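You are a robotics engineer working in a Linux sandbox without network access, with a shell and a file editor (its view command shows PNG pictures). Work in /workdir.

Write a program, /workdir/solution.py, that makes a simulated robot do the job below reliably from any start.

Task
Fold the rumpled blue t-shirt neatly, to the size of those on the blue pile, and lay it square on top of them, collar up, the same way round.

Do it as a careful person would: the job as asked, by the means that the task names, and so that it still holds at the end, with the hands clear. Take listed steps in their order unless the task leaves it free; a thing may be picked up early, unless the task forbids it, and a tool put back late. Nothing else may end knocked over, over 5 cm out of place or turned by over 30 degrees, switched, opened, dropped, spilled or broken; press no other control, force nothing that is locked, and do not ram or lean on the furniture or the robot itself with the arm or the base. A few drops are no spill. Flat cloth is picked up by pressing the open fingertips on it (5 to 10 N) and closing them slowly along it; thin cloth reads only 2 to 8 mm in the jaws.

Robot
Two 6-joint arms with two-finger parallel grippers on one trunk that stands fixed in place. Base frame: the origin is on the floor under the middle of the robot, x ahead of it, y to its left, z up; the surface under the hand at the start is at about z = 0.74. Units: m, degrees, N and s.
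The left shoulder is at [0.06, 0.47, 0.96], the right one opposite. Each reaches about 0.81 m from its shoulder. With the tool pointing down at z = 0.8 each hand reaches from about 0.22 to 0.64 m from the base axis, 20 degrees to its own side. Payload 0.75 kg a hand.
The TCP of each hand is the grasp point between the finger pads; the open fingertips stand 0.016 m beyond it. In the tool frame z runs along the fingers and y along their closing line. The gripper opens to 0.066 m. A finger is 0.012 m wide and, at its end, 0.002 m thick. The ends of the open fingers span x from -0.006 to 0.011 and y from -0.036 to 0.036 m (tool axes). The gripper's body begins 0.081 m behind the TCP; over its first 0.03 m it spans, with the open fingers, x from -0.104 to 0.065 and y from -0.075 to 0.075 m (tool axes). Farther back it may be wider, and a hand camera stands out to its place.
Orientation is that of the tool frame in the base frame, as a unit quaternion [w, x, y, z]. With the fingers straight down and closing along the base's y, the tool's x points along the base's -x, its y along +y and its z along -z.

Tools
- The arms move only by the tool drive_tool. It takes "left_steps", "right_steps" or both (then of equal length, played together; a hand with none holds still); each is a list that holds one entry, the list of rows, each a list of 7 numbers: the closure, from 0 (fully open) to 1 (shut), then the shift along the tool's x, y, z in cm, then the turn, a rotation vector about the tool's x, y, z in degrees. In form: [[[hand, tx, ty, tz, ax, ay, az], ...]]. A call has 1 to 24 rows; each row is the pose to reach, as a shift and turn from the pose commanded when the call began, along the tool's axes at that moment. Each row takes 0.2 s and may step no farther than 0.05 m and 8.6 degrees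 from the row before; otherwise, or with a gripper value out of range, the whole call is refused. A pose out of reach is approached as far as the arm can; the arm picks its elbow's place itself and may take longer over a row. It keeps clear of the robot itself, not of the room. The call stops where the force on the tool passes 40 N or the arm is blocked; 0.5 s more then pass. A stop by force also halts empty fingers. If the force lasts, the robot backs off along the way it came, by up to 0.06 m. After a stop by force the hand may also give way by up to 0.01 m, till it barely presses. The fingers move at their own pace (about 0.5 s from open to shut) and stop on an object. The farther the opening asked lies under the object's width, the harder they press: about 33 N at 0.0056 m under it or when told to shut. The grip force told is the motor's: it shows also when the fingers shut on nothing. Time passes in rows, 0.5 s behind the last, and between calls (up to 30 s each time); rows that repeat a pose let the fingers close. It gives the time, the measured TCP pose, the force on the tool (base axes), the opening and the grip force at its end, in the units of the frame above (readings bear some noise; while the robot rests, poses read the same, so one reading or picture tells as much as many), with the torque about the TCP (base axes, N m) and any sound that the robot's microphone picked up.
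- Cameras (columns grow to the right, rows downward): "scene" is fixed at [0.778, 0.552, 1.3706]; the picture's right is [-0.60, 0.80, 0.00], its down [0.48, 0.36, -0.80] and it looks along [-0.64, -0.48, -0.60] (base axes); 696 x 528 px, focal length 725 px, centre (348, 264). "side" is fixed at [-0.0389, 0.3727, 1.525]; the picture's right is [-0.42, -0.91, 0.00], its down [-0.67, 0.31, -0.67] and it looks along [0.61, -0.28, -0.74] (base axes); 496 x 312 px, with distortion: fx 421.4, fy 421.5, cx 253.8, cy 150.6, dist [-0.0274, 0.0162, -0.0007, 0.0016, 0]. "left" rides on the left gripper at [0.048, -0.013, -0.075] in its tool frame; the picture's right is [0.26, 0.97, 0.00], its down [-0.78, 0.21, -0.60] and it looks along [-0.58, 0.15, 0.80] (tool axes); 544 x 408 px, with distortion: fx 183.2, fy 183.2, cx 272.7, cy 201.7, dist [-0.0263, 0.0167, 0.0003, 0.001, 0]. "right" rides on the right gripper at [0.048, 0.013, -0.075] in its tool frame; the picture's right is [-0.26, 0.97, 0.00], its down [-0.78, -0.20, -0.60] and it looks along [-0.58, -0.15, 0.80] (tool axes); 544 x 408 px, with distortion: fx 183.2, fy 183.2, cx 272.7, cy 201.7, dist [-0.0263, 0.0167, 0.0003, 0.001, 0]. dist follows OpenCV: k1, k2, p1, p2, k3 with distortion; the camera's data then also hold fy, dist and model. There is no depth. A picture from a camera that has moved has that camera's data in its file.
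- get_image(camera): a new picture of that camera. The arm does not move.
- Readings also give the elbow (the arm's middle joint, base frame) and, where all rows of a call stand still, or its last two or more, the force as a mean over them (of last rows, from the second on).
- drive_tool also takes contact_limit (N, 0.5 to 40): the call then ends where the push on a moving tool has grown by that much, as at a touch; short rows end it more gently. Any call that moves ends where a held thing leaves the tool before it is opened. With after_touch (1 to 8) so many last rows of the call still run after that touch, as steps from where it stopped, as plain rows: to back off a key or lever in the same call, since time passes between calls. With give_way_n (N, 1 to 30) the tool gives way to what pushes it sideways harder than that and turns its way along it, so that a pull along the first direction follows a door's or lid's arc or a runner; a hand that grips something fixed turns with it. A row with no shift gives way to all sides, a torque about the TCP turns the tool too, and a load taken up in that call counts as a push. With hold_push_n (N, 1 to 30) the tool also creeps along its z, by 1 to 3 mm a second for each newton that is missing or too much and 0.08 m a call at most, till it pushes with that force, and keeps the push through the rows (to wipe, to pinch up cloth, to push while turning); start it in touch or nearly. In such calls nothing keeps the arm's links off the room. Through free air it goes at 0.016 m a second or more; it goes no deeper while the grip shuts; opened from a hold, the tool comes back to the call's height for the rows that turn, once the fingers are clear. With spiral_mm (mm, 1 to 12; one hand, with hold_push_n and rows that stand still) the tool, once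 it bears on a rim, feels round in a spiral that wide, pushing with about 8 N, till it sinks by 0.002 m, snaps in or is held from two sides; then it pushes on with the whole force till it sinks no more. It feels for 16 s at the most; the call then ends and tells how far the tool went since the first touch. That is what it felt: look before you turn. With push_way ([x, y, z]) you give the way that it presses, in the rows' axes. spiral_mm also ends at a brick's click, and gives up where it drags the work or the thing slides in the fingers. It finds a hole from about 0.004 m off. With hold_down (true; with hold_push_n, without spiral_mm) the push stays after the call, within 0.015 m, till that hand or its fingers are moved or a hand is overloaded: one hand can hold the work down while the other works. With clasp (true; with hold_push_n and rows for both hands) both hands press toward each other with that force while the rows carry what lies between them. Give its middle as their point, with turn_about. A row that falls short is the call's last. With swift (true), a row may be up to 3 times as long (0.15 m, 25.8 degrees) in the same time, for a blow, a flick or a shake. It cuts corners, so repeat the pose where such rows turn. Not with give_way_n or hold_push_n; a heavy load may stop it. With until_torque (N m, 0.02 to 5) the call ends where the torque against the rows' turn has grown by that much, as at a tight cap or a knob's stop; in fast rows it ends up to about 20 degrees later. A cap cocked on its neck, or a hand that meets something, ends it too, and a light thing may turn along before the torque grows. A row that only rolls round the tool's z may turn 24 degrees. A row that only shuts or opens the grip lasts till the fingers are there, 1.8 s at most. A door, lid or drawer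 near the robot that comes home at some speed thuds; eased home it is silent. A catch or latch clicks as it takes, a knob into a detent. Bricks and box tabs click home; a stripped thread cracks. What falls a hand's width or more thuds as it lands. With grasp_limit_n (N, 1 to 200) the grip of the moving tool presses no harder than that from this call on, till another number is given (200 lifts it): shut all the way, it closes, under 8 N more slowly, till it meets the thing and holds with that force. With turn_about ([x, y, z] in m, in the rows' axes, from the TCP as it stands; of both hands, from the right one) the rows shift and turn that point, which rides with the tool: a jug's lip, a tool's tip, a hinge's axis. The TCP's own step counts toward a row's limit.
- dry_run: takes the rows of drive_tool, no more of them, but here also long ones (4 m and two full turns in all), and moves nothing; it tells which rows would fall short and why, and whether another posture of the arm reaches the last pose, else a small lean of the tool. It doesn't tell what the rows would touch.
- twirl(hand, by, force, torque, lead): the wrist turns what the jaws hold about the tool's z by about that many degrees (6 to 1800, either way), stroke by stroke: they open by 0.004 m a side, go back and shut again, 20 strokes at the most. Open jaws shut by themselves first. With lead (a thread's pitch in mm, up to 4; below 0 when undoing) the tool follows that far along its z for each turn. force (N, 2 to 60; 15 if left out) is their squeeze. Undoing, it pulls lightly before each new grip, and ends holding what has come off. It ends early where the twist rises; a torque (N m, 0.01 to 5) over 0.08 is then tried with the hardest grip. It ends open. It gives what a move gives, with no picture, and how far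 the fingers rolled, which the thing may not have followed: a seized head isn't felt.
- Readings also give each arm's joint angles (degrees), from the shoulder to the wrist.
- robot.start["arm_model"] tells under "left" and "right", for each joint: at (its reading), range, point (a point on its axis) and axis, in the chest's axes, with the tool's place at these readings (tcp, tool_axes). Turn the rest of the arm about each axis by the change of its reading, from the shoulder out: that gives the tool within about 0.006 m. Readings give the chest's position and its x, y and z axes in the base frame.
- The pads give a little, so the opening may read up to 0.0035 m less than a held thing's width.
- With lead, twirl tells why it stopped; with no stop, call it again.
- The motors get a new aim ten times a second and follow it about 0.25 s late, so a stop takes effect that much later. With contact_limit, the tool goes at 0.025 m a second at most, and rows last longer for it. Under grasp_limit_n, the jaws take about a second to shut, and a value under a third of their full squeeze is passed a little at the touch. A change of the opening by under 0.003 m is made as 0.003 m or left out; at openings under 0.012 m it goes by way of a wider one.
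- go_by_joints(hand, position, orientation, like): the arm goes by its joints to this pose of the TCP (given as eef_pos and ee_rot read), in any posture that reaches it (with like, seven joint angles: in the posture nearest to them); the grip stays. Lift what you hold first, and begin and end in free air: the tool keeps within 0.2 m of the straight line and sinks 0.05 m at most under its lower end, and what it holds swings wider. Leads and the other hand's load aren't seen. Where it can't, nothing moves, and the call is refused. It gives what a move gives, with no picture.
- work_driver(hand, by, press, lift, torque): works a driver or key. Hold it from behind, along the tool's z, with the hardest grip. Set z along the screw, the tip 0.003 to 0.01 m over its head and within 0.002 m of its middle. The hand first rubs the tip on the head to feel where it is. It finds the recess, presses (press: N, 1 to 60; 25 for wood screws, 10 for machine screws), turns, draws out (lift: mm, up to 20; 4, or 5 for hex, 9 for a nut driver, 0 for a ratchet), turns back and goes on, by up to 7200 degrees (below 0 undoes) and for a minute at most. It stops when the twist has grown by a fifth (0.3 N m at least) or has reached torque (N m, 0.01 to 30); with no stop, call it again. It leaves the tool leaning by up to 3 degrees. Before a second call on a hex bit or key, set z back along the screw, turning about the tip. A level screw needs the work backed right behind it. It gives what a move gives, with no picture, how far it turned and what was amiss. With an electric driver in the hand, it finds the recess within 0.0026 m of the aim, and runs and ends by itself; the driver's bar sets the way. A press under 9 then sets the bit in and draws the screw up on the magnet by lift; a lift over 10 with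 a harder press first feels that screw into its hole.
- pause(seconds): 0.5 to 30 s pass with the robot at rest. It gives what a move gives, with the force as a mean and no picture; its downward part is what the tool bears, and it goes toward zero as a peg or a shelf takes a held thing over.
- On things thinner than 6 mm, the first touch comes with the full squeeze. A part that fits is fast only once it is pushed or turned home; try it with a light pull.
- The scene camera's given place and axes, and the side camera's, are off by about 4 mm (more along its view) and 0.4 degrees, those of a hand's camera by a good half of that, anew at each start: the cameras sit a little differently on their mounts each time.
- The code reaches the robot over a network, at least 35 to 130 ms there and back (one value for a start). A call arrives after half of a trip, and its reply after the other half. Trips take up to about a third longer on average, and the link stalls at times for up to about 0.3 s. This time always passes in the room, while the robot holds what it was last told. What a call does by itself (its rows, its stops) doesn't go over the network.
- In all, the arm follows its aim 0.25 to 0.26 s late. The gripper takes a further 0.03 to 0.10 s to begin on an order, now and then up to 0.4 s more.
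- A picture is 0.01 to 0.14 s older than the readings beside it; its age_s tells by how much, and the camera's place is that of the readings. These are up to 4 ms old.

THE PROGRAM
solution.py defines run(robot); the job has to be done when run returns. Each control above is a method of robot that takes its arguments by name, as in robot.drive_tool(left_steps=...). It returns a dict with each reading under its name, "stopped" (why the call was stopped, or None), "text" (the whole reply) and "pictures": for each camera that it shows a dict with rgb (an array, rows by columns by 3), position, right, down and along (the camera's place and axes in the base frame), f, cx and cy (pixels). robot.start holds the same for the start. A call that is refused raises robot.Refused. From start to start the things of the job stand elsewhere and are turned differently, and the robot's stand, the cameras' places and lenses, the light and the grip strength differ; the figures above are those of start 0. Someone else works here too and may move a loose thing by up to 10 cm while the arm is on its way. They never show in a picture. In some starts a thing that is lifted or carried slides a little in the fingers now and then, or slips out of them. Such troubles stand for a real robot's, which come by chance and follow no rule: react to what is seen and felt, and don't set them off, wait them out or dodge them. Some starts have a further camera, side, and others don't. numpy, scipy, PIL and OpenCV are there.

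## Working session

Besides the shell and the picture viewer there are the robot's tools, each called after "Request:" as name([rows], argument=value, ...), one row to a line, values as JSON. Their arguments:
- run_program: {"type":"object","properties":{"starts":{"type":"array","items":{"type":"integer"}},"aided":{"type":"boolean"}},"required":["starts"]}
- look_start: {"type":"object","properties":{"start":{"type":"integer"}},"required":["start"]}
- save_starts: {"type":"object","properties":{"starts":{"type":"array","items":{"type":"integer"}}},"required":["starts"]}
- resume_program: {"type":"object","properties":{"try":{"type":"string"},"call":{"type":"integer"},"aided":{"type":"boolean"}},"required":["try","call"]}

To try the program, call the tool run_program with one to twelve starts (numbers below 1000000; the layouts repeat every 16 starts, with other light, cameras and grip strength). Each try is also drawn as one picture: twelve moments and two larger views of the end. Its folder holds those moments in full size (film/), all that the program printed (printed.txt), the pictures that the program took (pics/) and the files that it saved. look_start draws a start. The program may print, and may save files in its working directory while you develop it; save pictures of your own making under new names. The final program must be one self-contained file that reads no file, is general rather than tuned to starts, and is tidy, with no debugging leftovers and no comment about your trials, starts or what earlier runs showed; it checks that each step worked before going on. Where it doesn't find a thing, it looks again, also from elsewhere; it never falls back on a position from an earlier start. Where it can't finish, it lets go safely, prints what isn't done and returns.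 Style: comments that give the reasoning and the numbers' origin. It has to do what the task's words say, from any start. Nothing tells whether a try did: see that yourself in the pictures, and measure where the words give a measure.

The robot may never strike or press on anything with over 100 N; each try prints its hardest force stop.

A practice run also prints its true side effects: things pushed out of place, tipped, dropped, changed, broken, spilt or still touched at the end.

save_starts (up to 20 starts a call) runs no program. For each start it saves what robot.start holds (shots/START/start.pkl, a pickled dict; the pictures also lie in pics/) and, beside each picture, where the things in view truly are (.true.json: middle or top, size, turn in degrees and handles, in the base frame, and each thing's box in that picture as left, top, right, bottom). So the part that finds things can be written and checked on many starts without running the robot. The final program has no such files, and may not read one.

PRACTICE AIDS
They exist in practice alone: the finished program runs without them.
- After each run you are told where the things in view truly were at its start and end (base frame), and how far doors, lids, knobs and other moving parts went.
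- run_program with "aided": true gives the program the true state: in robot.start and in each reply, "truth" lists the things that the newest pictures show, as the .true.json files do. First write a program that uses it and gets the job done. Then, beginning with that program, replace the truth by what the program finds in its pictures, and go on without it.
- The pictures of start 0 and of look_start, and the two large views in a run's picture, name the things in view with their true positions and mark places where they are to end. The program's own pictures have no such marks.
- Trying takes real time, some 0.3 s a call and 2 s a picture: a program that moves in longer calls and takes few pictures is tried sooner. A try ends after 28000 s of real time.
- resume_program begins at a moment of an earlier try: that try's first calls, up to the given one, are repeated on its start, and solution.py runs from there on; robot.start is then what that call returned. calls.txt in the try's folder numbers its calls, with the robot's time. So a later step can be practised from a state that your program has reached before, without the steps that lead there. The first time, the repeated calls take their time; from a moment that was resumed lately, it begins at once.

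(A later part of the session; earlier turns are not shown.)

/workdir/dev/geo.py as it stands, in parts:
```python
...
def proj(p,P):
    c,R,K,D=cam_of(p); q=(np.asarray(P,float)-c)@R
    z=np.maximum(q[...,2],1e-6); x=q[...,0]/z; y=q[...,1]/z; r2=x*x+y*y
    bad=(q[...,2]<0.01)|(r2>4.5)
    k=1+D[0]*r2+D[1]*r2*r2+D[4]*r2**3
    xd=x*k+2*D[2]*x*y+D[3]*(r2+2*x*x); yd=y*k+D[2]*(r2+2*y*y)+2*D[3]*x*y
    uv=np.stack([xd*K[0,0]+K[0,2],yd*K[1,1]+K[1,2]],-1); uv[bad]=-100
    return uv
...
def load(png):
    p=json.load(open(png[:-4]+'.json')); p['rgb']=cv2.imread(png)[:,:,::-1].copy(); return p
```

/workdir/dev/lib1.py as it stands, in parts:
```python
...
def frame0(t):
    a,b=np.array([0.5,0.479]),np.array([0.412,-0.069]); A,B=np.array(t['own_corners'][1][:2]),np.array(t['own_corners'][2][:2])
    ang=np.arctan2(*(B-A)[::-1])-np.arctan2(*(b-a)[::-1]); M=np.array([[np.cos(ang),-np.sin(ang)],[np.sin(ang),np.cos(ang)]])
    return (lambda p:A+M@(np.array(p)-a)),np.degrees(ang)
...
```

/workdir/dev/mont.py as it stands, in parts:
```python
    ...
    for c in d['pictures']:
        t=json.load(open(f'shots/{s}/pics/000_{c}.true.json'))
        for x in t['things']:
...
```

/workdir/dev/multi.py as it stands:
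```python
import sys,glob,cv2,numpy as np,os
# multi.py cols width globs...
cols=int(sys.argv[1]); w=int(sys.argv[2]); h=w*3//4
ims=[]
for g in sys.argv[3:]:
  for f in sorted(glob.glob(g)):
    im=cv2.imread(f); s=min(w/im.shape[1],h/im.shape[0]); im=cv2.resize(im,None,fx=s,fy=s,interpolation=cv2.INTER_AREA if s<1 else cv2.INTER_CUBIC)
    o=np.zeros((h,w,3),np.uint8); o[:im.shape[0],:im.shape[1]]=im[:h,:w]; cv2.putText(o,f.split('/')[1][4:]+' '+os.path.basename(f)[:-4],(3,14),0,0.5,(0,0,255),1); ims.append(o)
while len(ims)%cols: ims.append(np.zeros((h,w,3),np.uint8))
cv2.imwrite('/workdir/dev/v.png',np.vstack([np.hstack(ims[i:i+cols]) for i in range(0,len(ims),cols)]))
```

```bash
cd /workdir; python3 - <<'E'
import pickle,numpy as np
L=pickle.load(open('runs/004_start0/log.pkl','rb'))
for i in (0,3,8): print(i,[l for l in L[i][2]['text'].split('\n') if 'reach' in l or 'short' in l or 'row' in l or 'angles' in l])
L=pickle.load(open('runs/004_start0/log.pkl','rb'))
print(L[12][2]['text'][-500:])
E
for s in 0 2 3 4 5 6 7 8 9 11 14 15; do echo $s $(grep -o 't=[0-9.]* real=[0-9]*' runs/004_start$s/dbg.txt | tail -1); done; grep -A3 -E '^\[(9|10|13|14) ' runs/004_start15/dbg.txt | cut -c1-150
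```

```text
0 ['left_joint angles: [20.1, -4.8, 0.0, 74.8, -0.1, 109.7, 5.5]', 'right_joint angles: [51.2, 33.4, 0.0, 21.3, 0.3, 124.2, 38.2]', 'right hand out of reach, approached as far as the arm can: row 5 (row 5: joint 5 at its end (1 is at the shoulder); short by 0.021 m and 2.0 degrees)']
3 ['left_joint angles: [19.1, -3.1, 0.0, 67.9, -0.6, 107.5, 3.8]', 'right_joint angles: [50.9, 35.4, 0.0, 15.1, -1.5, 123.9, 36.7]', 'right hand out of reach, approached as far as the arm can: row 1 (row 1: joint 5 at its end (1 is at the shoulder); short by 0.027 m and 5.0 degrees)']
8 ['left_joint angles: [-0.3, 19.2, 0.0, 112.8, -2.0, 55.0, 0.8]', 'right_joint angles: [68.1, 30.4, 0.0, 89.2, 10.5, 66.7, 54.5]', "right hand out of reach, approached as far as the arm can: row 9 (row 9: the arm would meet the robot's body; short by 0.026 m and 1.0 degrees)"]
contact_force: [1.2, -2.7, 9.8]
right_mean force: [0.87, -1.78, 7.96]
right_torque: [0.25, 0.52, 0.14]
right_gripper_width: 0.0
right_grasp_force: 23.1
right_joint angles: [66.7, 42.3, 0.0, 88.6, 12.0, 55.6, 50.4]
right_elbow: [0.1569, -0.244, 1.142]
left joints allow a turn about the tool's z of: [170.0, -170.0]
right joints allow a turn about the tool's z of: [120.0, -190.0]
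chest position: [-0.0001, -0.0003, 0.9599]
chest axes: [[1.0, 0.0, 0.0002], [0.0, 1.0, 0.0002], [-0.0002, -0.0002, 1.0]]
0 t=32.8 real=632
2 t=29.2 real=83
3 t=28.0 real=366
4 t=25.6 real=264
5 t=29.4 real=278
6 t=20.3 real=70
7 t=26.1 real=274
8 t=22.1 real=229
9 t=29.3 real=552
11 t=28.8 real=304
14 t=35.1 real=646
15 t=42.4 real=638
[9 over t=6.9 real=19] stopped in row 13 (right hand): the force on the tool passed its limit
    l [0.41  0.504 0.763] off [-88.  12. -17.] F[-0.  0. -7.] w0.05 
    r [ 0.266 -0.024  0.744] off [-149.  -11.  -36.] F[2. 2. 6.] w0.0339 
[10 down t=9.2 real=34] 
    l [0.502 0.493 0.762] off [ 5.  0. 16.] F[-9.  0.  4.] w0.05 
    r [ 0.412 -0.012  0.75 ] off [-3.  2.  4.] F[-13. -15.   3.] w0.035 
   pic 12 ('left', 'right') [[0.477, 0.518, 0.742], [0.505, 0.505, 0.742], [0.531, -0.049, 0.741], [0.586, -0.03, 0.761]] [0.42, 0.131, 0.741] 0.31 0.
[13 shut t=21.6 real=437] 
    l [0.508 0.49  0.743] off [11. -2. -3.] F[-6. -1. 10.] w0.0024 
    r [ 0.417 -0.009  0.741] off [ 3.  4. -5.] F[-6. -9. 10.] w0.0 
[14 move t=25.7 real=497] 
    l [0.312 0.501 1.361] off [-18.  -1.   1.] F[ -4.  -2. -16.] w0.0021 
    r [ 0.335 -0.054  1.346] off [  5.   4. -14.] F[ 2.  0. -4.] w0.0 
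[15 move t=27.3 real=512] 
```

```bash
cd /workdir; python3 dev/multi.py 4 480 'runs/004_start6/pics/00[2-6]*png' 'runs/004_start14/pics/00[2-6]*png'
```

```text
(no output)
```

View /workdir/dev/v.png

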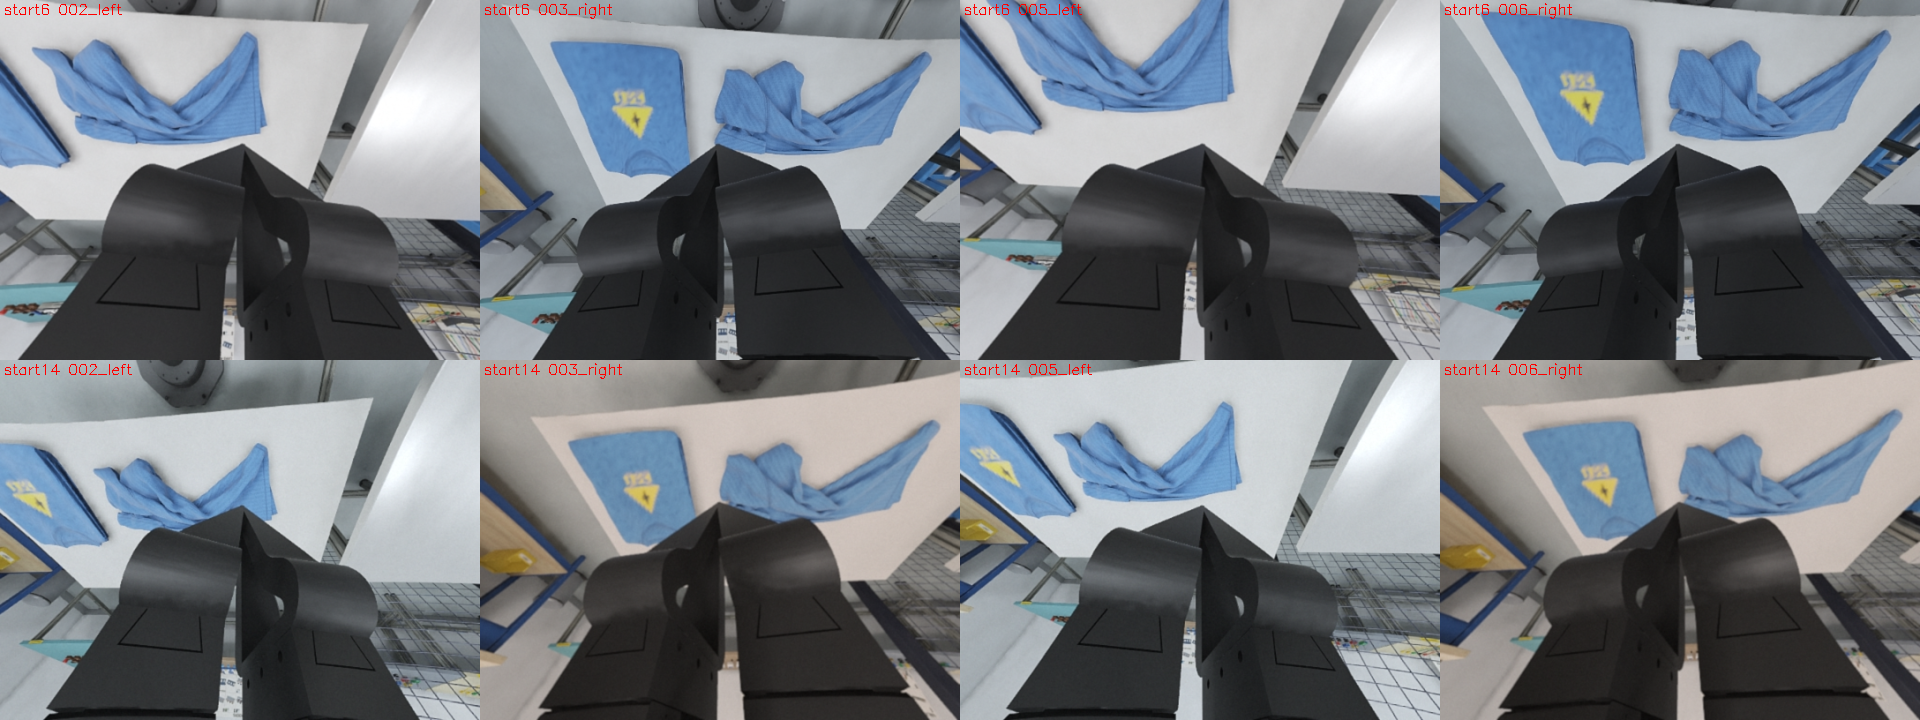

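```bash
cd /workdir; ls; ls dev runs; cat dev/lib1.py; cat dev/e3.py; cat dev/geo.py
```

```text
dev
pics
runs
shots
solution.py
start0
dev:
e1.py
e2.py
e3.py
geo.py
lib0.py
lib1.py
m0.png
m1.png
m2.png
m3.png
mont.py
multi.py
sheet.py
v.png

runs:
002_start0
003_start2
003_start3
003_start4
003_start7
004_start0
004_start11
004_start14
004_start15
004_start2
004_start3
004_start4
004_start5
004_start6
004_start7
004_start8
004_start9
import numpy as np, cv2, time, json, pickle
from scipy.spatial.transform import Rotation as Rot
_F=None
def say(*a):
    open('dbg.txt','a').write(' '.join(map(str,a))+'\n')
SH={'left':np.array([0.06,0.47,0.96]),'right':np.array([0.06,-0.47,0.96])}
DOWN=np.array([[-1,0,0],[0,1,0],[0,0,-1.]])
ZT=0.74
def q2R(q): return Rot.from_quat([q[1],q[2],q[3],q[0]]).as_matrix()
def R2q(R):
    q=Rot.from_matrix(R).as_quat(); return [float(q[3]),float(q[0]),float(q[1]),float(q[2])]
def rv(v): return Rot.from_rotvec(np.radians(v)).as_matrix()
def logR(R): return np.degrees(Rot.from_matrix(R).as_rotvec())
def ori(yaw=0,lean=0,toward=None):
    t=np.radians(yaw if toward is None else toward)
    return rv(lean*np.array([np.sin(t),-np.cos(t),0]))@rv([0,0,yaw])@DOWN
def azim(h,p): return float(np.degrees(np.arctan2(p[1]-SH[h][1],p[0]-SH[h][0])))
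def slack(h,tip,R):
    """>0 reachable; in degrees-ish"""
    d=np.array(tip)-0.216*R[:,2]-SH[h]; r=np.hypot(d[0],d[1]); D=np.linalg.norm(d)
    if D>0.6: return (0.6-D)*500
    a=np.arccos((0.306**2+D*D-0.09)/(2*0.306*D)); up=np.arctan2(r,d[2])-a
    e=0.306*np.array([np.sin(up)*d[0]/r,np.sin(up)*d[1]/r,np.cos(up)]); f=(d-e)/0.3
    pitch=np.degrees(np.arccos(np.clip(f@R[:,2],-1,1)))
    return min((0.6-D)*500,81.3-np.degrees(up),126-pitch)
def auto(h,tip,yaw,flat=False,lo=0,need=6):
    best=None; az=azim(h,tip)
    tw=az if not flat else (yaw if np.cos(np.radians(az-yaw))>0 else yaw+180)
    for l in np.arange(lo,48 if flat else 110,1.):
        R=ori(yaw,l,tw); s=slack(h,tip,R)
        if s>=need: return R
        if best is None or s>best[0]: best=(s,R)
    if best[0]<0: say('   !! reach',h,np.round(tip,3),round(best[0],1))
    return best[1]
class Bot:
    def __init__(s,robot):
        s.r=robot; s.last=robot.start; s.log=[]; s.grip={h:(0. if s.last[h+'_gripper_width']>0.06 else 1. if s.last[h+'_grasp_force']>10 else 1-s.last[h+'_gripper_width']/0.066) for h in SH}
        s.cmd={h:s.pose(h) for h in SH}; s.t0=time.time(); s.n=0; s.yaw={h:0. for h in SH}; s.truth=None; s.see(s.last)
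    def see(s,rep):
        for t in rep.get('truth',[]):
            if t['name']=='blue t-shirt': s.truth=t
    def pose(s,h):
        R=q2R(s.last[h+'_ee_rot']); return np.array(s.last[h+'_eef_pos'],float)+0.016*R[:,2],R
    def note(s,name,rep,v=True):
        s.n+=1
        if 'left_eef_pos' in rep: s.last=rep
        s.log.append((s.n,name,{k:v for k,v in rep.items() if k!='pictures'},{h:(s.cmd[h][0].copy(),s.cmd[h][1].copy()) for h in SH}))
        pickle.dump(s.log,open('log.pkl','wb'))
        if v:
            o=f"[{s.n} {name} t={rep.get('t')} real={time.time()-s.t0:.0f}] {(rep.get('stopped') or '')[:70]}"
            for h in SH:
                p,R=s.pose(h)
                o+=f"\n    {h[0]} {p.round(3)} off {((p-s.cmd[h][0])*1000).round(0)} F{np.round(s.last[h+'_contact_force'])} w{s.last[h+'_gripper_width']} "+' '.join(v[:80] for k,v in rep.items() if k.startswith(h+' hand'))
            say(o)
        return rep
    def joints(s,h,p,R,**k):
        rep=s.r.go_by_joints(hand=h,position=[float(x) for x in np.array(p)-0.016*R[:,2]],orientation=R2q(R),**k); s.cmd[h]=(np.array(p,float),R)
        return s.note('joints',rep)
    def rows(s,paths,name='rows',**k):
        n=max(len(v) for v in paths.values())
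        for i in range(0,n,24):
            a={}
            for h,v in paths.items():
                p0,R0=s.cmd[h]; seg=v[i:i+24]
                a[h+'_steps']=[[[float(np.clip(g,0,1)),*map(float,R0.T@(np.array(p)-0.016*R[:,2]-p0+0.016*R0[:,2])*100),*map(float,logR(R0.T@R))] for p,R,g in seg]]
                s.cmd[h]=(np.array(seg[-1][0],float),seg[-1][1]); s.grip[h]=seg[-1][2]
            rep=s.note(name,s.r.drive_tool(**a,**k))
            if rep['stopped']:
                for h in paths: s.cmd[h]=s.pose(h)
                break
        return rep
    def plan(s,tg,step=0.04,turn=8,n=1,cur=None):
        """tg: hand -> list of (tip,R or yaw,grip); None keeps"""
        tg={h:(v if isinstance(v,list) else [v]) for h,v in tg.items()}
        cur=cur or {h:(*s.cmd[h],s.grip[h]) for h in tg}; paths={h:[] for h in tg}
        for i in range(len(next(iter(tg.values())))):
            nx={}
            for h in tg:
                w=tg[h][i]; p=cur[h][0] if w[0] is None else np.array(w[0],float)
                R=cur[h][1] if len(w)<2 or w[1] is None else auto(h,p,w[1]) if np.isscalar(w[1]) else w[1]
                nx[h]=(p,R,w[2] if len(w)>2 else cur[h][2])
            st=step[i] if isinstance(step,list) else step; nn=n[i] if isinstance(n,list) else n
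            m=max([nn]+[int(np.ceil(max(np.linalg.norm(nx[h][0]-cur[h][0])/st,np.linalg.norm(logR(cur[h][1].T@nx[h][1]))/turn))) for h in tg])
            for h in tg:
                d=logR(cur[h][1].T@nx[h][1])
                for j in range(1,m+1):
                    u=j/m; paths[h].append((cur[h][0]+(nx[h][0]-cur[h][0])*u,cur[h][1]@rv(d*u),cur[h][2]+(nx[h][2]-cur[h][2])*u))
            cur=nx
        return paths
    def move(s,step=0.045,turn=8,name='move',n=1,kw={},**tg):
        return s.rows(s.plan(tg,step,turn,n),name,**kw)
    def pic(s,*cams):
        out=[]
        for c in cams:
            try: rep=s.r.get_image(camera=c)
            except s.r.Refused: continue
            s.note('pic '+c,rep,False); out.append(rep['pictures'][c]); s.see(rep)
        t=s.truth
        if t: say('   pic',s.n,cams,t['own_corners'],t['neck'],t['lies_open'],t['top_z'],{k:v for k,v in t.items() if k not in('name','centre','corners','top_z','own_corners','lies_open','neck','box')})
        return out
    def pinch(s,gap=0.066,nclose=4,z=ZT,force=6,hover=0.05,**tg):
        """tg: hand=(xy,yaw[,gap])"""
        R={h:auto(h,[*v[0][:2],z-0.015],v[1],True,need=3) for h,v in tg.items()}
        P={h:np.array([*v[0][:2],z]) for h,v in tg.items()}; G={h:1-(v[2] if len(v)>2 else gap)/0.066 for h,v in tg.items()}
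        s.move(name='over',step=[0.045,0.025],**{h:[(P[h]+[0,0,hover+0.04],R[h],G[h]),(P[h]+[0,0,hover-0.01],R[h],G[h])] for h in tg})
        e={h:np.clip(s.pose(h)[0]-s.cmd[h][0],-0.03,0.03) for h in tg}
        s.move(name='down',step=0.02,**{h:[(P[h]-e[h]+[0,0,0.006],R[h],G[h])] for h in tg})
        s.pic(*tg)
        way=np.mean([R[h].T@[0,0,-1] for h in tg],0); way/=np.linalg.norm(way)
        s.move(name='shut',n=[5,nclose],kw=dict(hold_push_n=force,push_way=[float(x) for x in way]),**{h:[(None,None,G[h]),(None,None,1)] for h in tg})
        for h in tg:
            s.cmd[h]=(np.array([*s.cmd[h][0][:2],s.pose(h)[0][2]-0.014]),R[h])
        if any(s.last[h+'_gripper_width']>0.012 for h in tg) or s.last['stopped']:
            s.move(name='shut2',**{h:(None,None,1) for h in tg})
    def look(s,fixed=True):
        out=[]
        for i,(l,r) in enumerate(LOOKS):
            w={h:[(q[0],ori(q[1],q[2]),1)] for h,q in (('left',l),('right',r))}
            if i==0:
                for h in w: w[h].insert(0,(np.array([*s.cmd[h][0][:2],max(s.cmd[h][0][2],0.9)]),None,s.grip[h]))
            s.move(name='look',**w)
            out+=s.pic('left','right')
        if fixed: out+=s.pic('side','scene')
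        return out
LOOKS=[(([0.36,0.36,1.15],-15,0),([0.36,-0.12,1.15],15,0)),(([0.42,0.36,1.2],-15,16),([0.42,-0.12,1.2],15,16))]
def frame0(t):
    a,b=np.array([0.5,0.479]),np.array([0.412,-0.069]); A,B=np.array(t['own_corners'][1][:2]),np.array(t['own_corners'][2][:2])
    ang=np.arctan2(*(B-A)[::-1])-np.arctan2(*(b-a)[::-1]); M=np.array([[np.cos(ang),-np.sin(ang)],[np.sin(ang),np.cos(ang)]])
    return (lambda p:A+M@(np.array(p)-a)),np.degrees(ang)
LAY={(0.421,0.17):0,(0.511,0.127):1,(0.435,0.129):2,(0.518,0.148):3,(0.484,0.123):4,(0.469,0.175):5,(0.425,0.115):6,(0.508,0.148):7,(0.431,0.142):8,(0.49,0.09):9,(0.526,0.106):10,(0.498,0.093):11,(0.527,0.095):12,(0.513,0.12):13,(0.515,0.119):14,(0.491,0.186):15}
def layout(t): return LAY[min(LAY,key=lambda k:np.hypot(k[0]-t['centre'][0],k[1]-t['centre'][1]))]
def run(robot):
    b=Bot(robot); T,ang=frame0(b.truth); L=layout(b.truth); say('layout',L,ang)
    b.look()
    x0=0.29 if L in(13,14) else 0.24; yp=-0.148 if L in (0,2,3,7,15) else -0.198
    V={0:((0.315,-0.04),10,0.045),2:((0.310,-0.025),90,0.05),3:((0.308,-0.038),-45,0.05),4:((0.34,-0.05),0,0.05),5:((0.40,-0.065),0,0.05),6:((0.31,0.0),90,0.05),7:((0.322,-0.03),10,0.066),8:((0.315,-0.04),10,0.045),
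       9:((0.310,-0.025),90,0.05),11:((0.308,-0.038),-45,0.05),14:((0.32,0.0),0,0.045),15:((0.305,-0.01),90,0.035)}[L]
    yr0=ang+V[1]
    b.pinch(left=(T([0.49,0.468]),ang,0.05),right=(T(V[0]),yr0,V[2]))
    pl,pr=b.pose('left')[0],b.pose('right')[0]
    span=0.56; yr=yp+0.09; yl=yr+span; Y=yr0 if V[1]>45 else 0
    b.move(left=[(pl+[0,0,0.1],ang),([0.38,yl,1.05],0),([0.33,yl,1.36],0)],right=[(pr+[0,0,0.1],yr0),([0.38,yr,1.05],Y),([0.33,yr,1.36],Y)])
    sp0=b.pose('left')[0][1]-b.pose('right')[0][1]
    yl=yr+0.64
    b.move(left=([x0-0.03,yl,1.36],0),right=([x0-0.03,yr,1.36],Y))
    sp=b.pose('left')[0][1]-b.pose('right')[0][1]; say('span',sp0,sp)
    yl=yr+sp-0.002
    b.pic('side','scene','left','right')
    xm=0.06+np.sqrt(0.755**2-(yr+0.47)**2)
    W=[(x0-0.03,1.15),(x0+0.2,0.87),(xm,0.79)]
    b.move(left=[([x+0.03*(i==2),yl,z],0) for i,(x,z) in enumerate(W)],right=[([x,yr,z],Y) for x,z in W])
    b.pic('side','scene')
    fl,fr=0.085,0.11
    A=[(0.5,0.8),(1.2,0.8),(2,0.25)] if L%2 else [(0.6,0.55),(1.4,0.55),(2,0.25)]
    b.move(step=0.03,left=[([xm+0.03-fl*u,yl,ZT+0.01+fl*h],0) for u,h in A],right=[([xm-fr*u,yr,ZT+0.01+fr*h],Y) for u,h in A])
    b.move(n=1,**{h:[(None,None,0.5),(b.cmd[h][0]+[0,0,0.09],None,0.5)] for h in SH})
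    b.look()
import numpy as np, cv2, json, pickle
def cam_of(p):
    R=np.array([p['right'],p['down'],p['along']],float).T
    K=np.array([[p['f'],0,p['cx']],[0,p.get('fy',p['f']),p['cy']],[0,0,1.]])
    return np.array(p['position'],float),R,K,np.array(p.get('dist',[0]*5),float)
def proj(p,P):
    c,R,K,D=cam_of(p); q=(np.asarray(P,float)-c)@R
    z=np.maximum(q[...,2],1e-6); x=q[...,0]/z; y=q[...,1]/z; r2=x*x+y*y
    bad=(q[...,2]<0.01)|(r2>4.5)
    k=1+D[0]*r2+D[1]*r2*r2+D[4]*r2**3
    xd=x*k+2*D[2]*x*y+D[3]*(r2+2*x*x); yd=y*k+D[2]*(r2+2*y*y)+2*D[3]*x*y
    uv=np.stack([xd*K[0,0]+K[0,2],yd*K[1,1]+K[1,2]],-1); uv[bad]=-100
    return uv
def top(p,z=0.74,res=0.002,xr=(0.1,1.15),yr=(-0.7,0.9),grid=True):
    xs=np.arange(xr[1],xr[0],-res); ys=np.arange(yr[1],yr[0],-res)
    X,Y=np.meshgrid(xs,ys,indexing='ij'); uv=proj(p,np.stack([X,Y,np.full_like(X,z)],-1)).astype(np.float32)
    im=cv2.remap(p['rgb'],uv[...,0],uv[...,1],cv2.INTER_CUBIC)
    if grid:
        for x in np.arange(np.ceil(xr[0]*10)/10,xr[1],0.1):
            r=int(round((xr[1]-x)/res)); 
            if r<im.shape[0]: im[r,::4]=(255,0,0); cv2.putText(im,'%.1f'%x,(0,r),0,0.4,(255,0,0))
        for y in np.arange(np.ceil(yr[0]*10)/10,yr[1],0.1):
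            c=int(round((yr[1]-y)/res)); 
            if c<im.shape[1]: im[::4,c]=(255,0,0); cv2.putText(im,'%.1f'%y,(c,12),0,0.4,(255,0,0))
    return im
def load(png):
    p=json.load(open(png[:-4]+'.json')); p['rgb']=cv2.imread(png)[:,:,::-1].copy(); return p
```

View /workdir/start0/pics/000_scene.png

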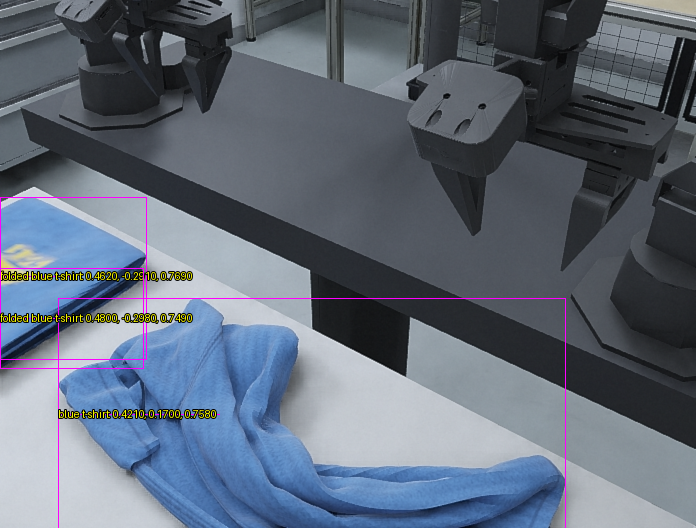

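```bash
cd /workdir; cat dev/e2.py; cat dev/multi.py; cat dev/sheet.py; ls runs/003_start2 runs/003_start2/pics; cat runs/003_start2/dbg.txt | head -120; cat shots/0/pics/000_scene.true.json 2>/dev/null | head -150; ls shots/0
```

```text
def run(robot):
    b=Bot(robot); T,ang=frame0(b.truth); L=layout(b.truth); print('layout',L,ang)
    try: print(robot.dry_run(left_steps=[[[0,0,0,1,0,0,0]]])['text'])
    except Exception as e: print(e)
    b.pinch(left=(T([0.49,0.465]),ang),right=(T([0.322,-0.03]),ang+10))
    b.pic('left','right')
    pl,pr=b.pose('left')[0],b.pose('right')[0]
    span={2:0.62,3:0.66,7:0.64,4:0.64}[L]; yl,yr=0.27+span/2,0.27-span/2
    b.move(left=[(pl+[0,0,0.1],0),([0.42,yl,1.05],0),([0.42,yl,1.35],0)],right=[(pr+[0,0,0.1],0),([0.42,yr,1.05],0),([0.42,yr,1.35],0)])
    b.pic('side','scene')
    if L==3:
        W=[(0.6,1.3),(0.55,1.15),(0.27,0.85),(0.27,0.77)]
    elif L==4:
        W=[(0.2,1.35),(0.2,1.2),(0.55,0.85),(0.6,0.77)]
    else:
        W=[(0.22,1.35),(0.25,1.25),(0.55,0.85),(0.62,0.77)]
    b.move(left=[([x,yl,z],0) for x,z in W[:2]],right=[([x,yr,z],0) for x,z in W[:2]])
    b.pic('side','scene')
    b.move(left=[([x,yl,z],0) for x,z in W[2:]],right=[([x,yr,z],0) for x,z in W[2:]])
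    b.pic('side')
    b.move(n=2,**{h:[(None,None,0.3),(b.cmd[h][0]+[0,0,0.08],None,0.3)] for h in SH})
    b.look()
import sys,glob,cv2,numpy as np,os
# multi.py cols width globs...
cols=int(sys.argv[1]); w=int(sys.argv[2]); h=w*3//4
ims=[]
for g in sys.argv[3:]:
  for f in sorted(glob.glob(g)):
    im=cv2.imread(f); s=min(w/im.shape[1],h/im.shape[0]); im=cv2.resize(im,None,fx=s,fy=s,interpolation=cv2.INTER_AREA if s<1 else cv2.INTER_CUBIC)
    o=np.zeros((h,w,3),np.uint8); o[:im.shape[0],:im.shape[1]]=im[:h,:w]; cv2.putText(o,f.split('/')[1][4:]+' '+os.path.basename(f)[:-4],(3,14),0,0.5,(0,0,255),1); ims.append(o)
while len(ims)%cols: ims.append(np.zeros((h,w,3),np.uint8))
cv2.imwrite('/workdir/dev/v.png',np.vstack([np.hstack(ims[i:i+cols]) for i in range(0,len(ims),cols)]))
import sys,glob,cv2,numpy as np,os
# sheet.py dir cols width names...
d=sys.argv[1]; cols=int(sys.argv[2]); w=int(sys.argv[3]); h=w*3//4
fs=[]
for n in sys.argv[4:] or ['']:
    fs+=sorted(glob.glob(f'{d}/*{n}*.png'))
ims=[]
for f in fs:
    im=cv2.imread(f); s=min(w/im.shape[1],h/im.shape[0]); im=cv2.resize(im,None,fx=s,fy=s,interpolation=cv2.INTER_AREA if s<1 else cv2.INTER_CUBIC)
    o=np.zeros((h,w,3),np.uint8); o[:im.shape[0],:im.shape[1]]=im[:h,:w]; cv2.putText(o,os.path.basename(f)[:-4],(3,14),0,0.5,(0,0,255),1); ims.append(o)
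while len(ims)%cols: ims.append(np.zeros((h,w,3),np.uint8))
cv2.imwrite('/workdir/dev/v.png',np.vstack([np.hstack(ims[i:i+cols]) for i in range(0,len(ims),cols)]))
runs/003_start2:
calls.txt
film
film.png
log.pkl
pics
printed.txt
solution.py

runs/003_start2/pics:
000_left.json
000_left.png
000_right.json
000_right.png
000_scene.json
000_scene.png
000_side.json
000_side.png
006_left.json
006_left.png
007_right.json
007_right.png
009_side.json
009_side.png
010_scene.json
010_scene.png
012_side.json
012_side.png
013_scene.json
013_scene.png
015_side.json
015_side.png
019_left.json
019_left.png
020_right.json
020_right.png
021_side.json
021_side.png
022_scene.json
022_scene.png
{"time_s": 0.0, "things": [{"name": "blue t-shirt", "centre": [0.421, 0.17, 0.758], "corners": [[0.5, 0.479, 0.742], [0.275, 0.451, 0.751], [0.306, -0.042, 0.767], [0.504, -0.07, 0.756]], "top_z": 0.802, "own_corners": [[0.475, 0.498, 0.742], [0.5, 0.479, 0.742], [0.412, -0.069, 0.741], [0.47, -0.061, 0.761]], "lies_open": 0.31, "neck": [0.34, 0.13, 0.741], "box": [58, 298, 565, 528]}, {"name": "folded blue t-shirt", "centre": [0.462, -0.291, 0.769], "size": [0.286, 0.372, 0.02], "yaw": -89.0, "tilt": 0, "foot_top_z": [0.76, 0.779], "box": [0, 197, 146, 359]}, {"name": "folded blue t-shirt", "centre": [0.48, -0.298, 0.749], "size": [0.286, 0.372, 0.02], "yaw": -91.0, "tilt": 0, "foot_top_z": [0.736, 0.762], "box": [0, 268, 143, 368]}]}pics
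start.pklcat: runs/003_start2/dbg.txt: No such file or directory
```

```bash
cd /workdir; python dev/multi.py 4 480 'runs/003_start2/pics/009_side.png' 'runs/003_start2/pics/012_side.png' 'runs/003_start2/pics/021_side.png' 'runs/003_start2/pics/019_left.png' 'runs/003_start7/pics/009_side.png' 'runs/003_start7/pics/010_scene.png' 'runs/003_start7/pics/021_side.png' 'runs/003_start7/pics/019_left.png' 'runs/004_start0/pics/002_left.png' 'runs/004_start0/pics/003_right.png' 'runs/004_start0/pics/000_side.png' 'runs/004_start0/pics/000_left.png'; cat runs/003_start2/printed.txt | cut -c1-220 | head -70
```

```text
layout 2 0.21995288793031006
every row is in reach
[1 over t=2.5 real=3] 
    l [0.507 0.424 0.776] off [ 4. -1.  6.] F[ 3. -0.  4.] w0.0659 
    r [ 0.338 -0.066  0.78 ] off [ 1.  5. 10.] F[1. 2. 3.] w0.0659 
[2 down t=3.8 real=11] 
    l [0.506 0.424 0.742] off [ 7. -3. 16.] F[-2. -0. 24.] w0.0659 
    r [ 0.338 -0.068  0.742] off [ 2.  8. 20.] F[-2. -1. 24.] w0.0659 
[3 shut t=5.0 real=25] stopped in row 2 (right hand): the force on the tool passed its limit 
    l [0.507 0.416 0.743] off [  8. -10.  17.] F[-2. -4.  4.] w0.0317 
    r [ 0.341 -0.079  0.741] off [ 5. -3. 19.] F[-0. -0. -1.] w0.0482 
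   pic 5 ('left', 'right') [[0.49, 0.459, 0.742], [0.513, 0.429, 0.743], [0.433, -0.109, 0.741], [0.486, -0.1, 0.762]] [0.354, 0.089, 0.741] 0.31 0.802 {}
[6 move t=9.7 real=113] 
    l [0.417 0.582 1.355] off [-3.  2.  5.] F[ -5.  -2. -12.] w0.004 
    r [ 0.425 -0.038  1.338] off [  5.   2. -12.] F[8. 8. 9.] w0.0 
   pic 8 ('side', 'scene') [[0.339, 0.534, 0.893], [0.415, 0.586, 1.366], [0.478, 0.53, 0.832], [0.521, 0.394, 0.752]] [0.329, 0.41, 0.751] 0.17 1.376 {}
[9 move t=12.4 real=145] 
    l [0.246 0.583 1.254] off [-4.  3.  4.] F[-1. -0.  4.] w0.004 
    r [ 0.247 -0.045  1.256] off [-3. -5.  6.] F[ -5. -10. -13.] w0.0 
   pic 11 ('side', 'scene') [[0.187, 0.546, 0.855], [0.247, 0.591, 1.258], [0.286, 0.609, 0.745], [0.47, 0.526, 0.752]] [0.328, 0.388, 0.751] 0.23 1.273 {}
[12 move t=16.4 real=198] 
    l [0.619 0.583 0.773] off [-1.  3.  3.] F[-18.  -4.   1.] w0.004 
    r [ 0.618 -0.041  0.773] off [-2. -1.  3.] F[-14. -11.   3.] w0.0 
   pic 13 ('side',) [[0.19, 0.525, 0.711], [0.622, 0.587, 0.775], [0.286, 0.61, 0.744], [0.477, 0.53, 0.747]] [0.326, 0.386, 0.751] 0.26 0.797 {}
[14 move t=19.7 real=256] 
    l [0.617 0.583 0.827] off [ -3.   3. -23.] F[-0. -0. -5.] w0.0461 
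    r [ 0.615 -0.044  0.82 ] off [ -5.  -4. -30.] F[-1. -0. -6.] w0.0461 
[15 look t=22.6 real=263] 
    l [0.362 0.302 1.142] off [ 2.  2. -8.] F[ 1.  0. -5.] w0.0641 
    r [ 0.335 -0.15   1.14 ] off [  5.  -0. -10.] F[ 0. -0. -5.] w0.0659 
   pic 19 ('left', 'right', 'side', 'scene') [[0.192, 0.524, 0.705], [0.604, 0.598, 0.759], [0.286, 0.61, 0.744], [0.476, 0.53, 0.747]] [0.325, 0.386, 0.752] 0.25 0.798 {}
```

View /workdir/dev/v.png

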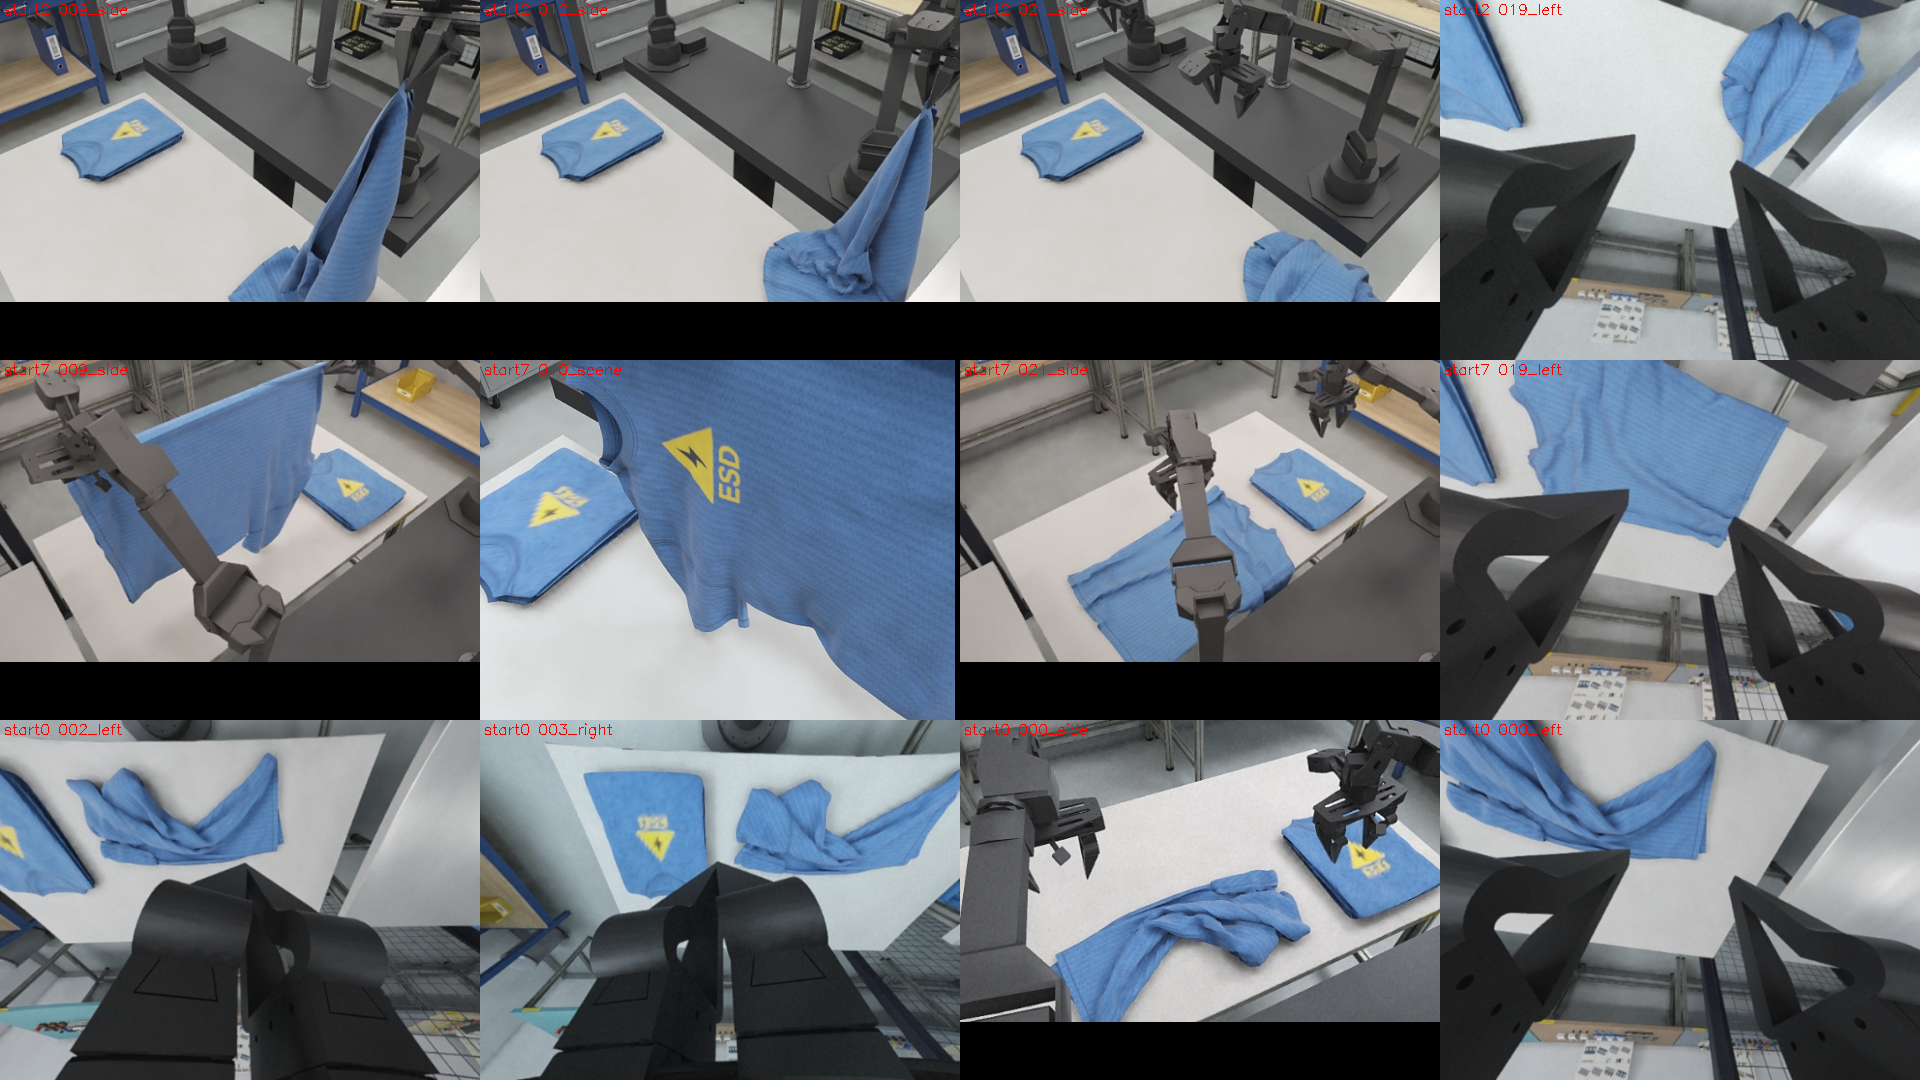

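```bash
cd /workdir; cat > dev/zoom.py <<'E'
import sys,json,glob,numpy as np,cv2,pickle
sys.path.insert(0,'dev')
from geo import *
exec(open('dev/lib1.py').read())
ims=[]
for s,cam in [(0,'scene'),(1,'scene'),(2,'scene'),(3,'right'),(4,'scene'),(5,'scene'),(6,'scene'),(7,'scene'),(8,'scene'),(9,'scene'),(10,'scene'),(11,'scene'),(12,'scene'),(13,'scene'),(14,'scene'),(15,'scene')]:
    t=[x for x in json.load(open(f'shots/{s}/pics/000_scene.true.json'))['things']]
    t2=[x for c in ('left','right','scene') for x in json.load(open(f'shots/{s}/pics/000_{c}.true.json'))['things']]
    sh=[x for x in t2 if x['name']=='blue t-shirt'][0]
    print(s,[ (x['centre'],x['yaw']) for x in t2 if x['name']!='blue t-shirt'][:1], sh['own_corners'][1], round(frame0(sh)[1],1))
    T,ang=frame0(sh); p=load(f'shots/{s}/pics/000_scene.png')
    c=np.array([*T([0.38,-0.02]),0.76]); uv=proj(p,c[None])[0]; d=np.linalg.norm(c-p['position']); r=int(0.16*p['f']/d)
    im=cv2.getRectSubPix(p['rgb'],(2*r,2*r),tuple(map(float,uv))); im=cv2.resize(im,(480,480),interpolation=cv2.INTER_CUBIC)
    for q in sh['own_corners'][2:]+[sh['neck']]:
        w=(proj(p,np.array([q]))[0]-uv)*240/r+240; cv2.circle(im,tuple(map(int,w)),4,(255,0,0),-1)
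    cv2.putText(im,str(s),(5,20),0,0.7,(255,0,0),2); ims.append(im)
cv2.imwrite('dev/v.png',np.vstack([np.hstack(ims[i:i+4]) for i in range(0,16,4)])[:,:,::-1])
E
python dev/zoom.py
```

```text
0 [([0.462, -0.291, 0.769], -89.0)] [0.5, 0.479, 0.742] 0.0
1 [] [0.633, 0.422, 0.742] -8.1
2 [([0.462, -0.291, 0.769], -89.0)] [0.513, 0.439, 0.742] 0.2
3 [([0.462, -0.291, 0.769], -89.0)] [0.536, 0.467, 0.742] 11.1
4 [([0.462, -0.341, 0.769], -89.0)] [0.477, 0.442, 0.742] 15.6
5 [([0.462, -0.341, 0.769], -89.0)] [0.487, 0.494, 0.742] 11.2
6 [([0.462, -0.341, 0.769], -89.0)] [0.498, 0.426, 0.742] 1.2
7 [([0.462, -0.291, 0.769], -89.0)] [0.559, 0.463, 0.742] 5.1
8 [([0.462, -0.341, 0.769], -89.0)] [0.483, 0.457, 0.742] 5.0
9 [([0.462, -0.341, 0.769], -89.0)] [0.588, 0.394, 0.742] -3.5
10 [] [0.597, 0.417, 0.742] 1.6
11 [([0.462, -0.341, 0.769], -89.0)] [0.563, 0.406, 0.742] 2.6
12 [] [0.658, 0.386, 0.742] -9.8
13 [([0.512, -0.341, 0.769], -89.0)] [0.542, 0.438, 0.742] 9.1
14 [([0.512, -0.341, 0.769], -89.0)] [0.599, 0.427, 0.742] -1.0
15 [([0.462, -0.291, 0.769], -89.0)] [0.505, 0.505, 0.742] 11.8
```

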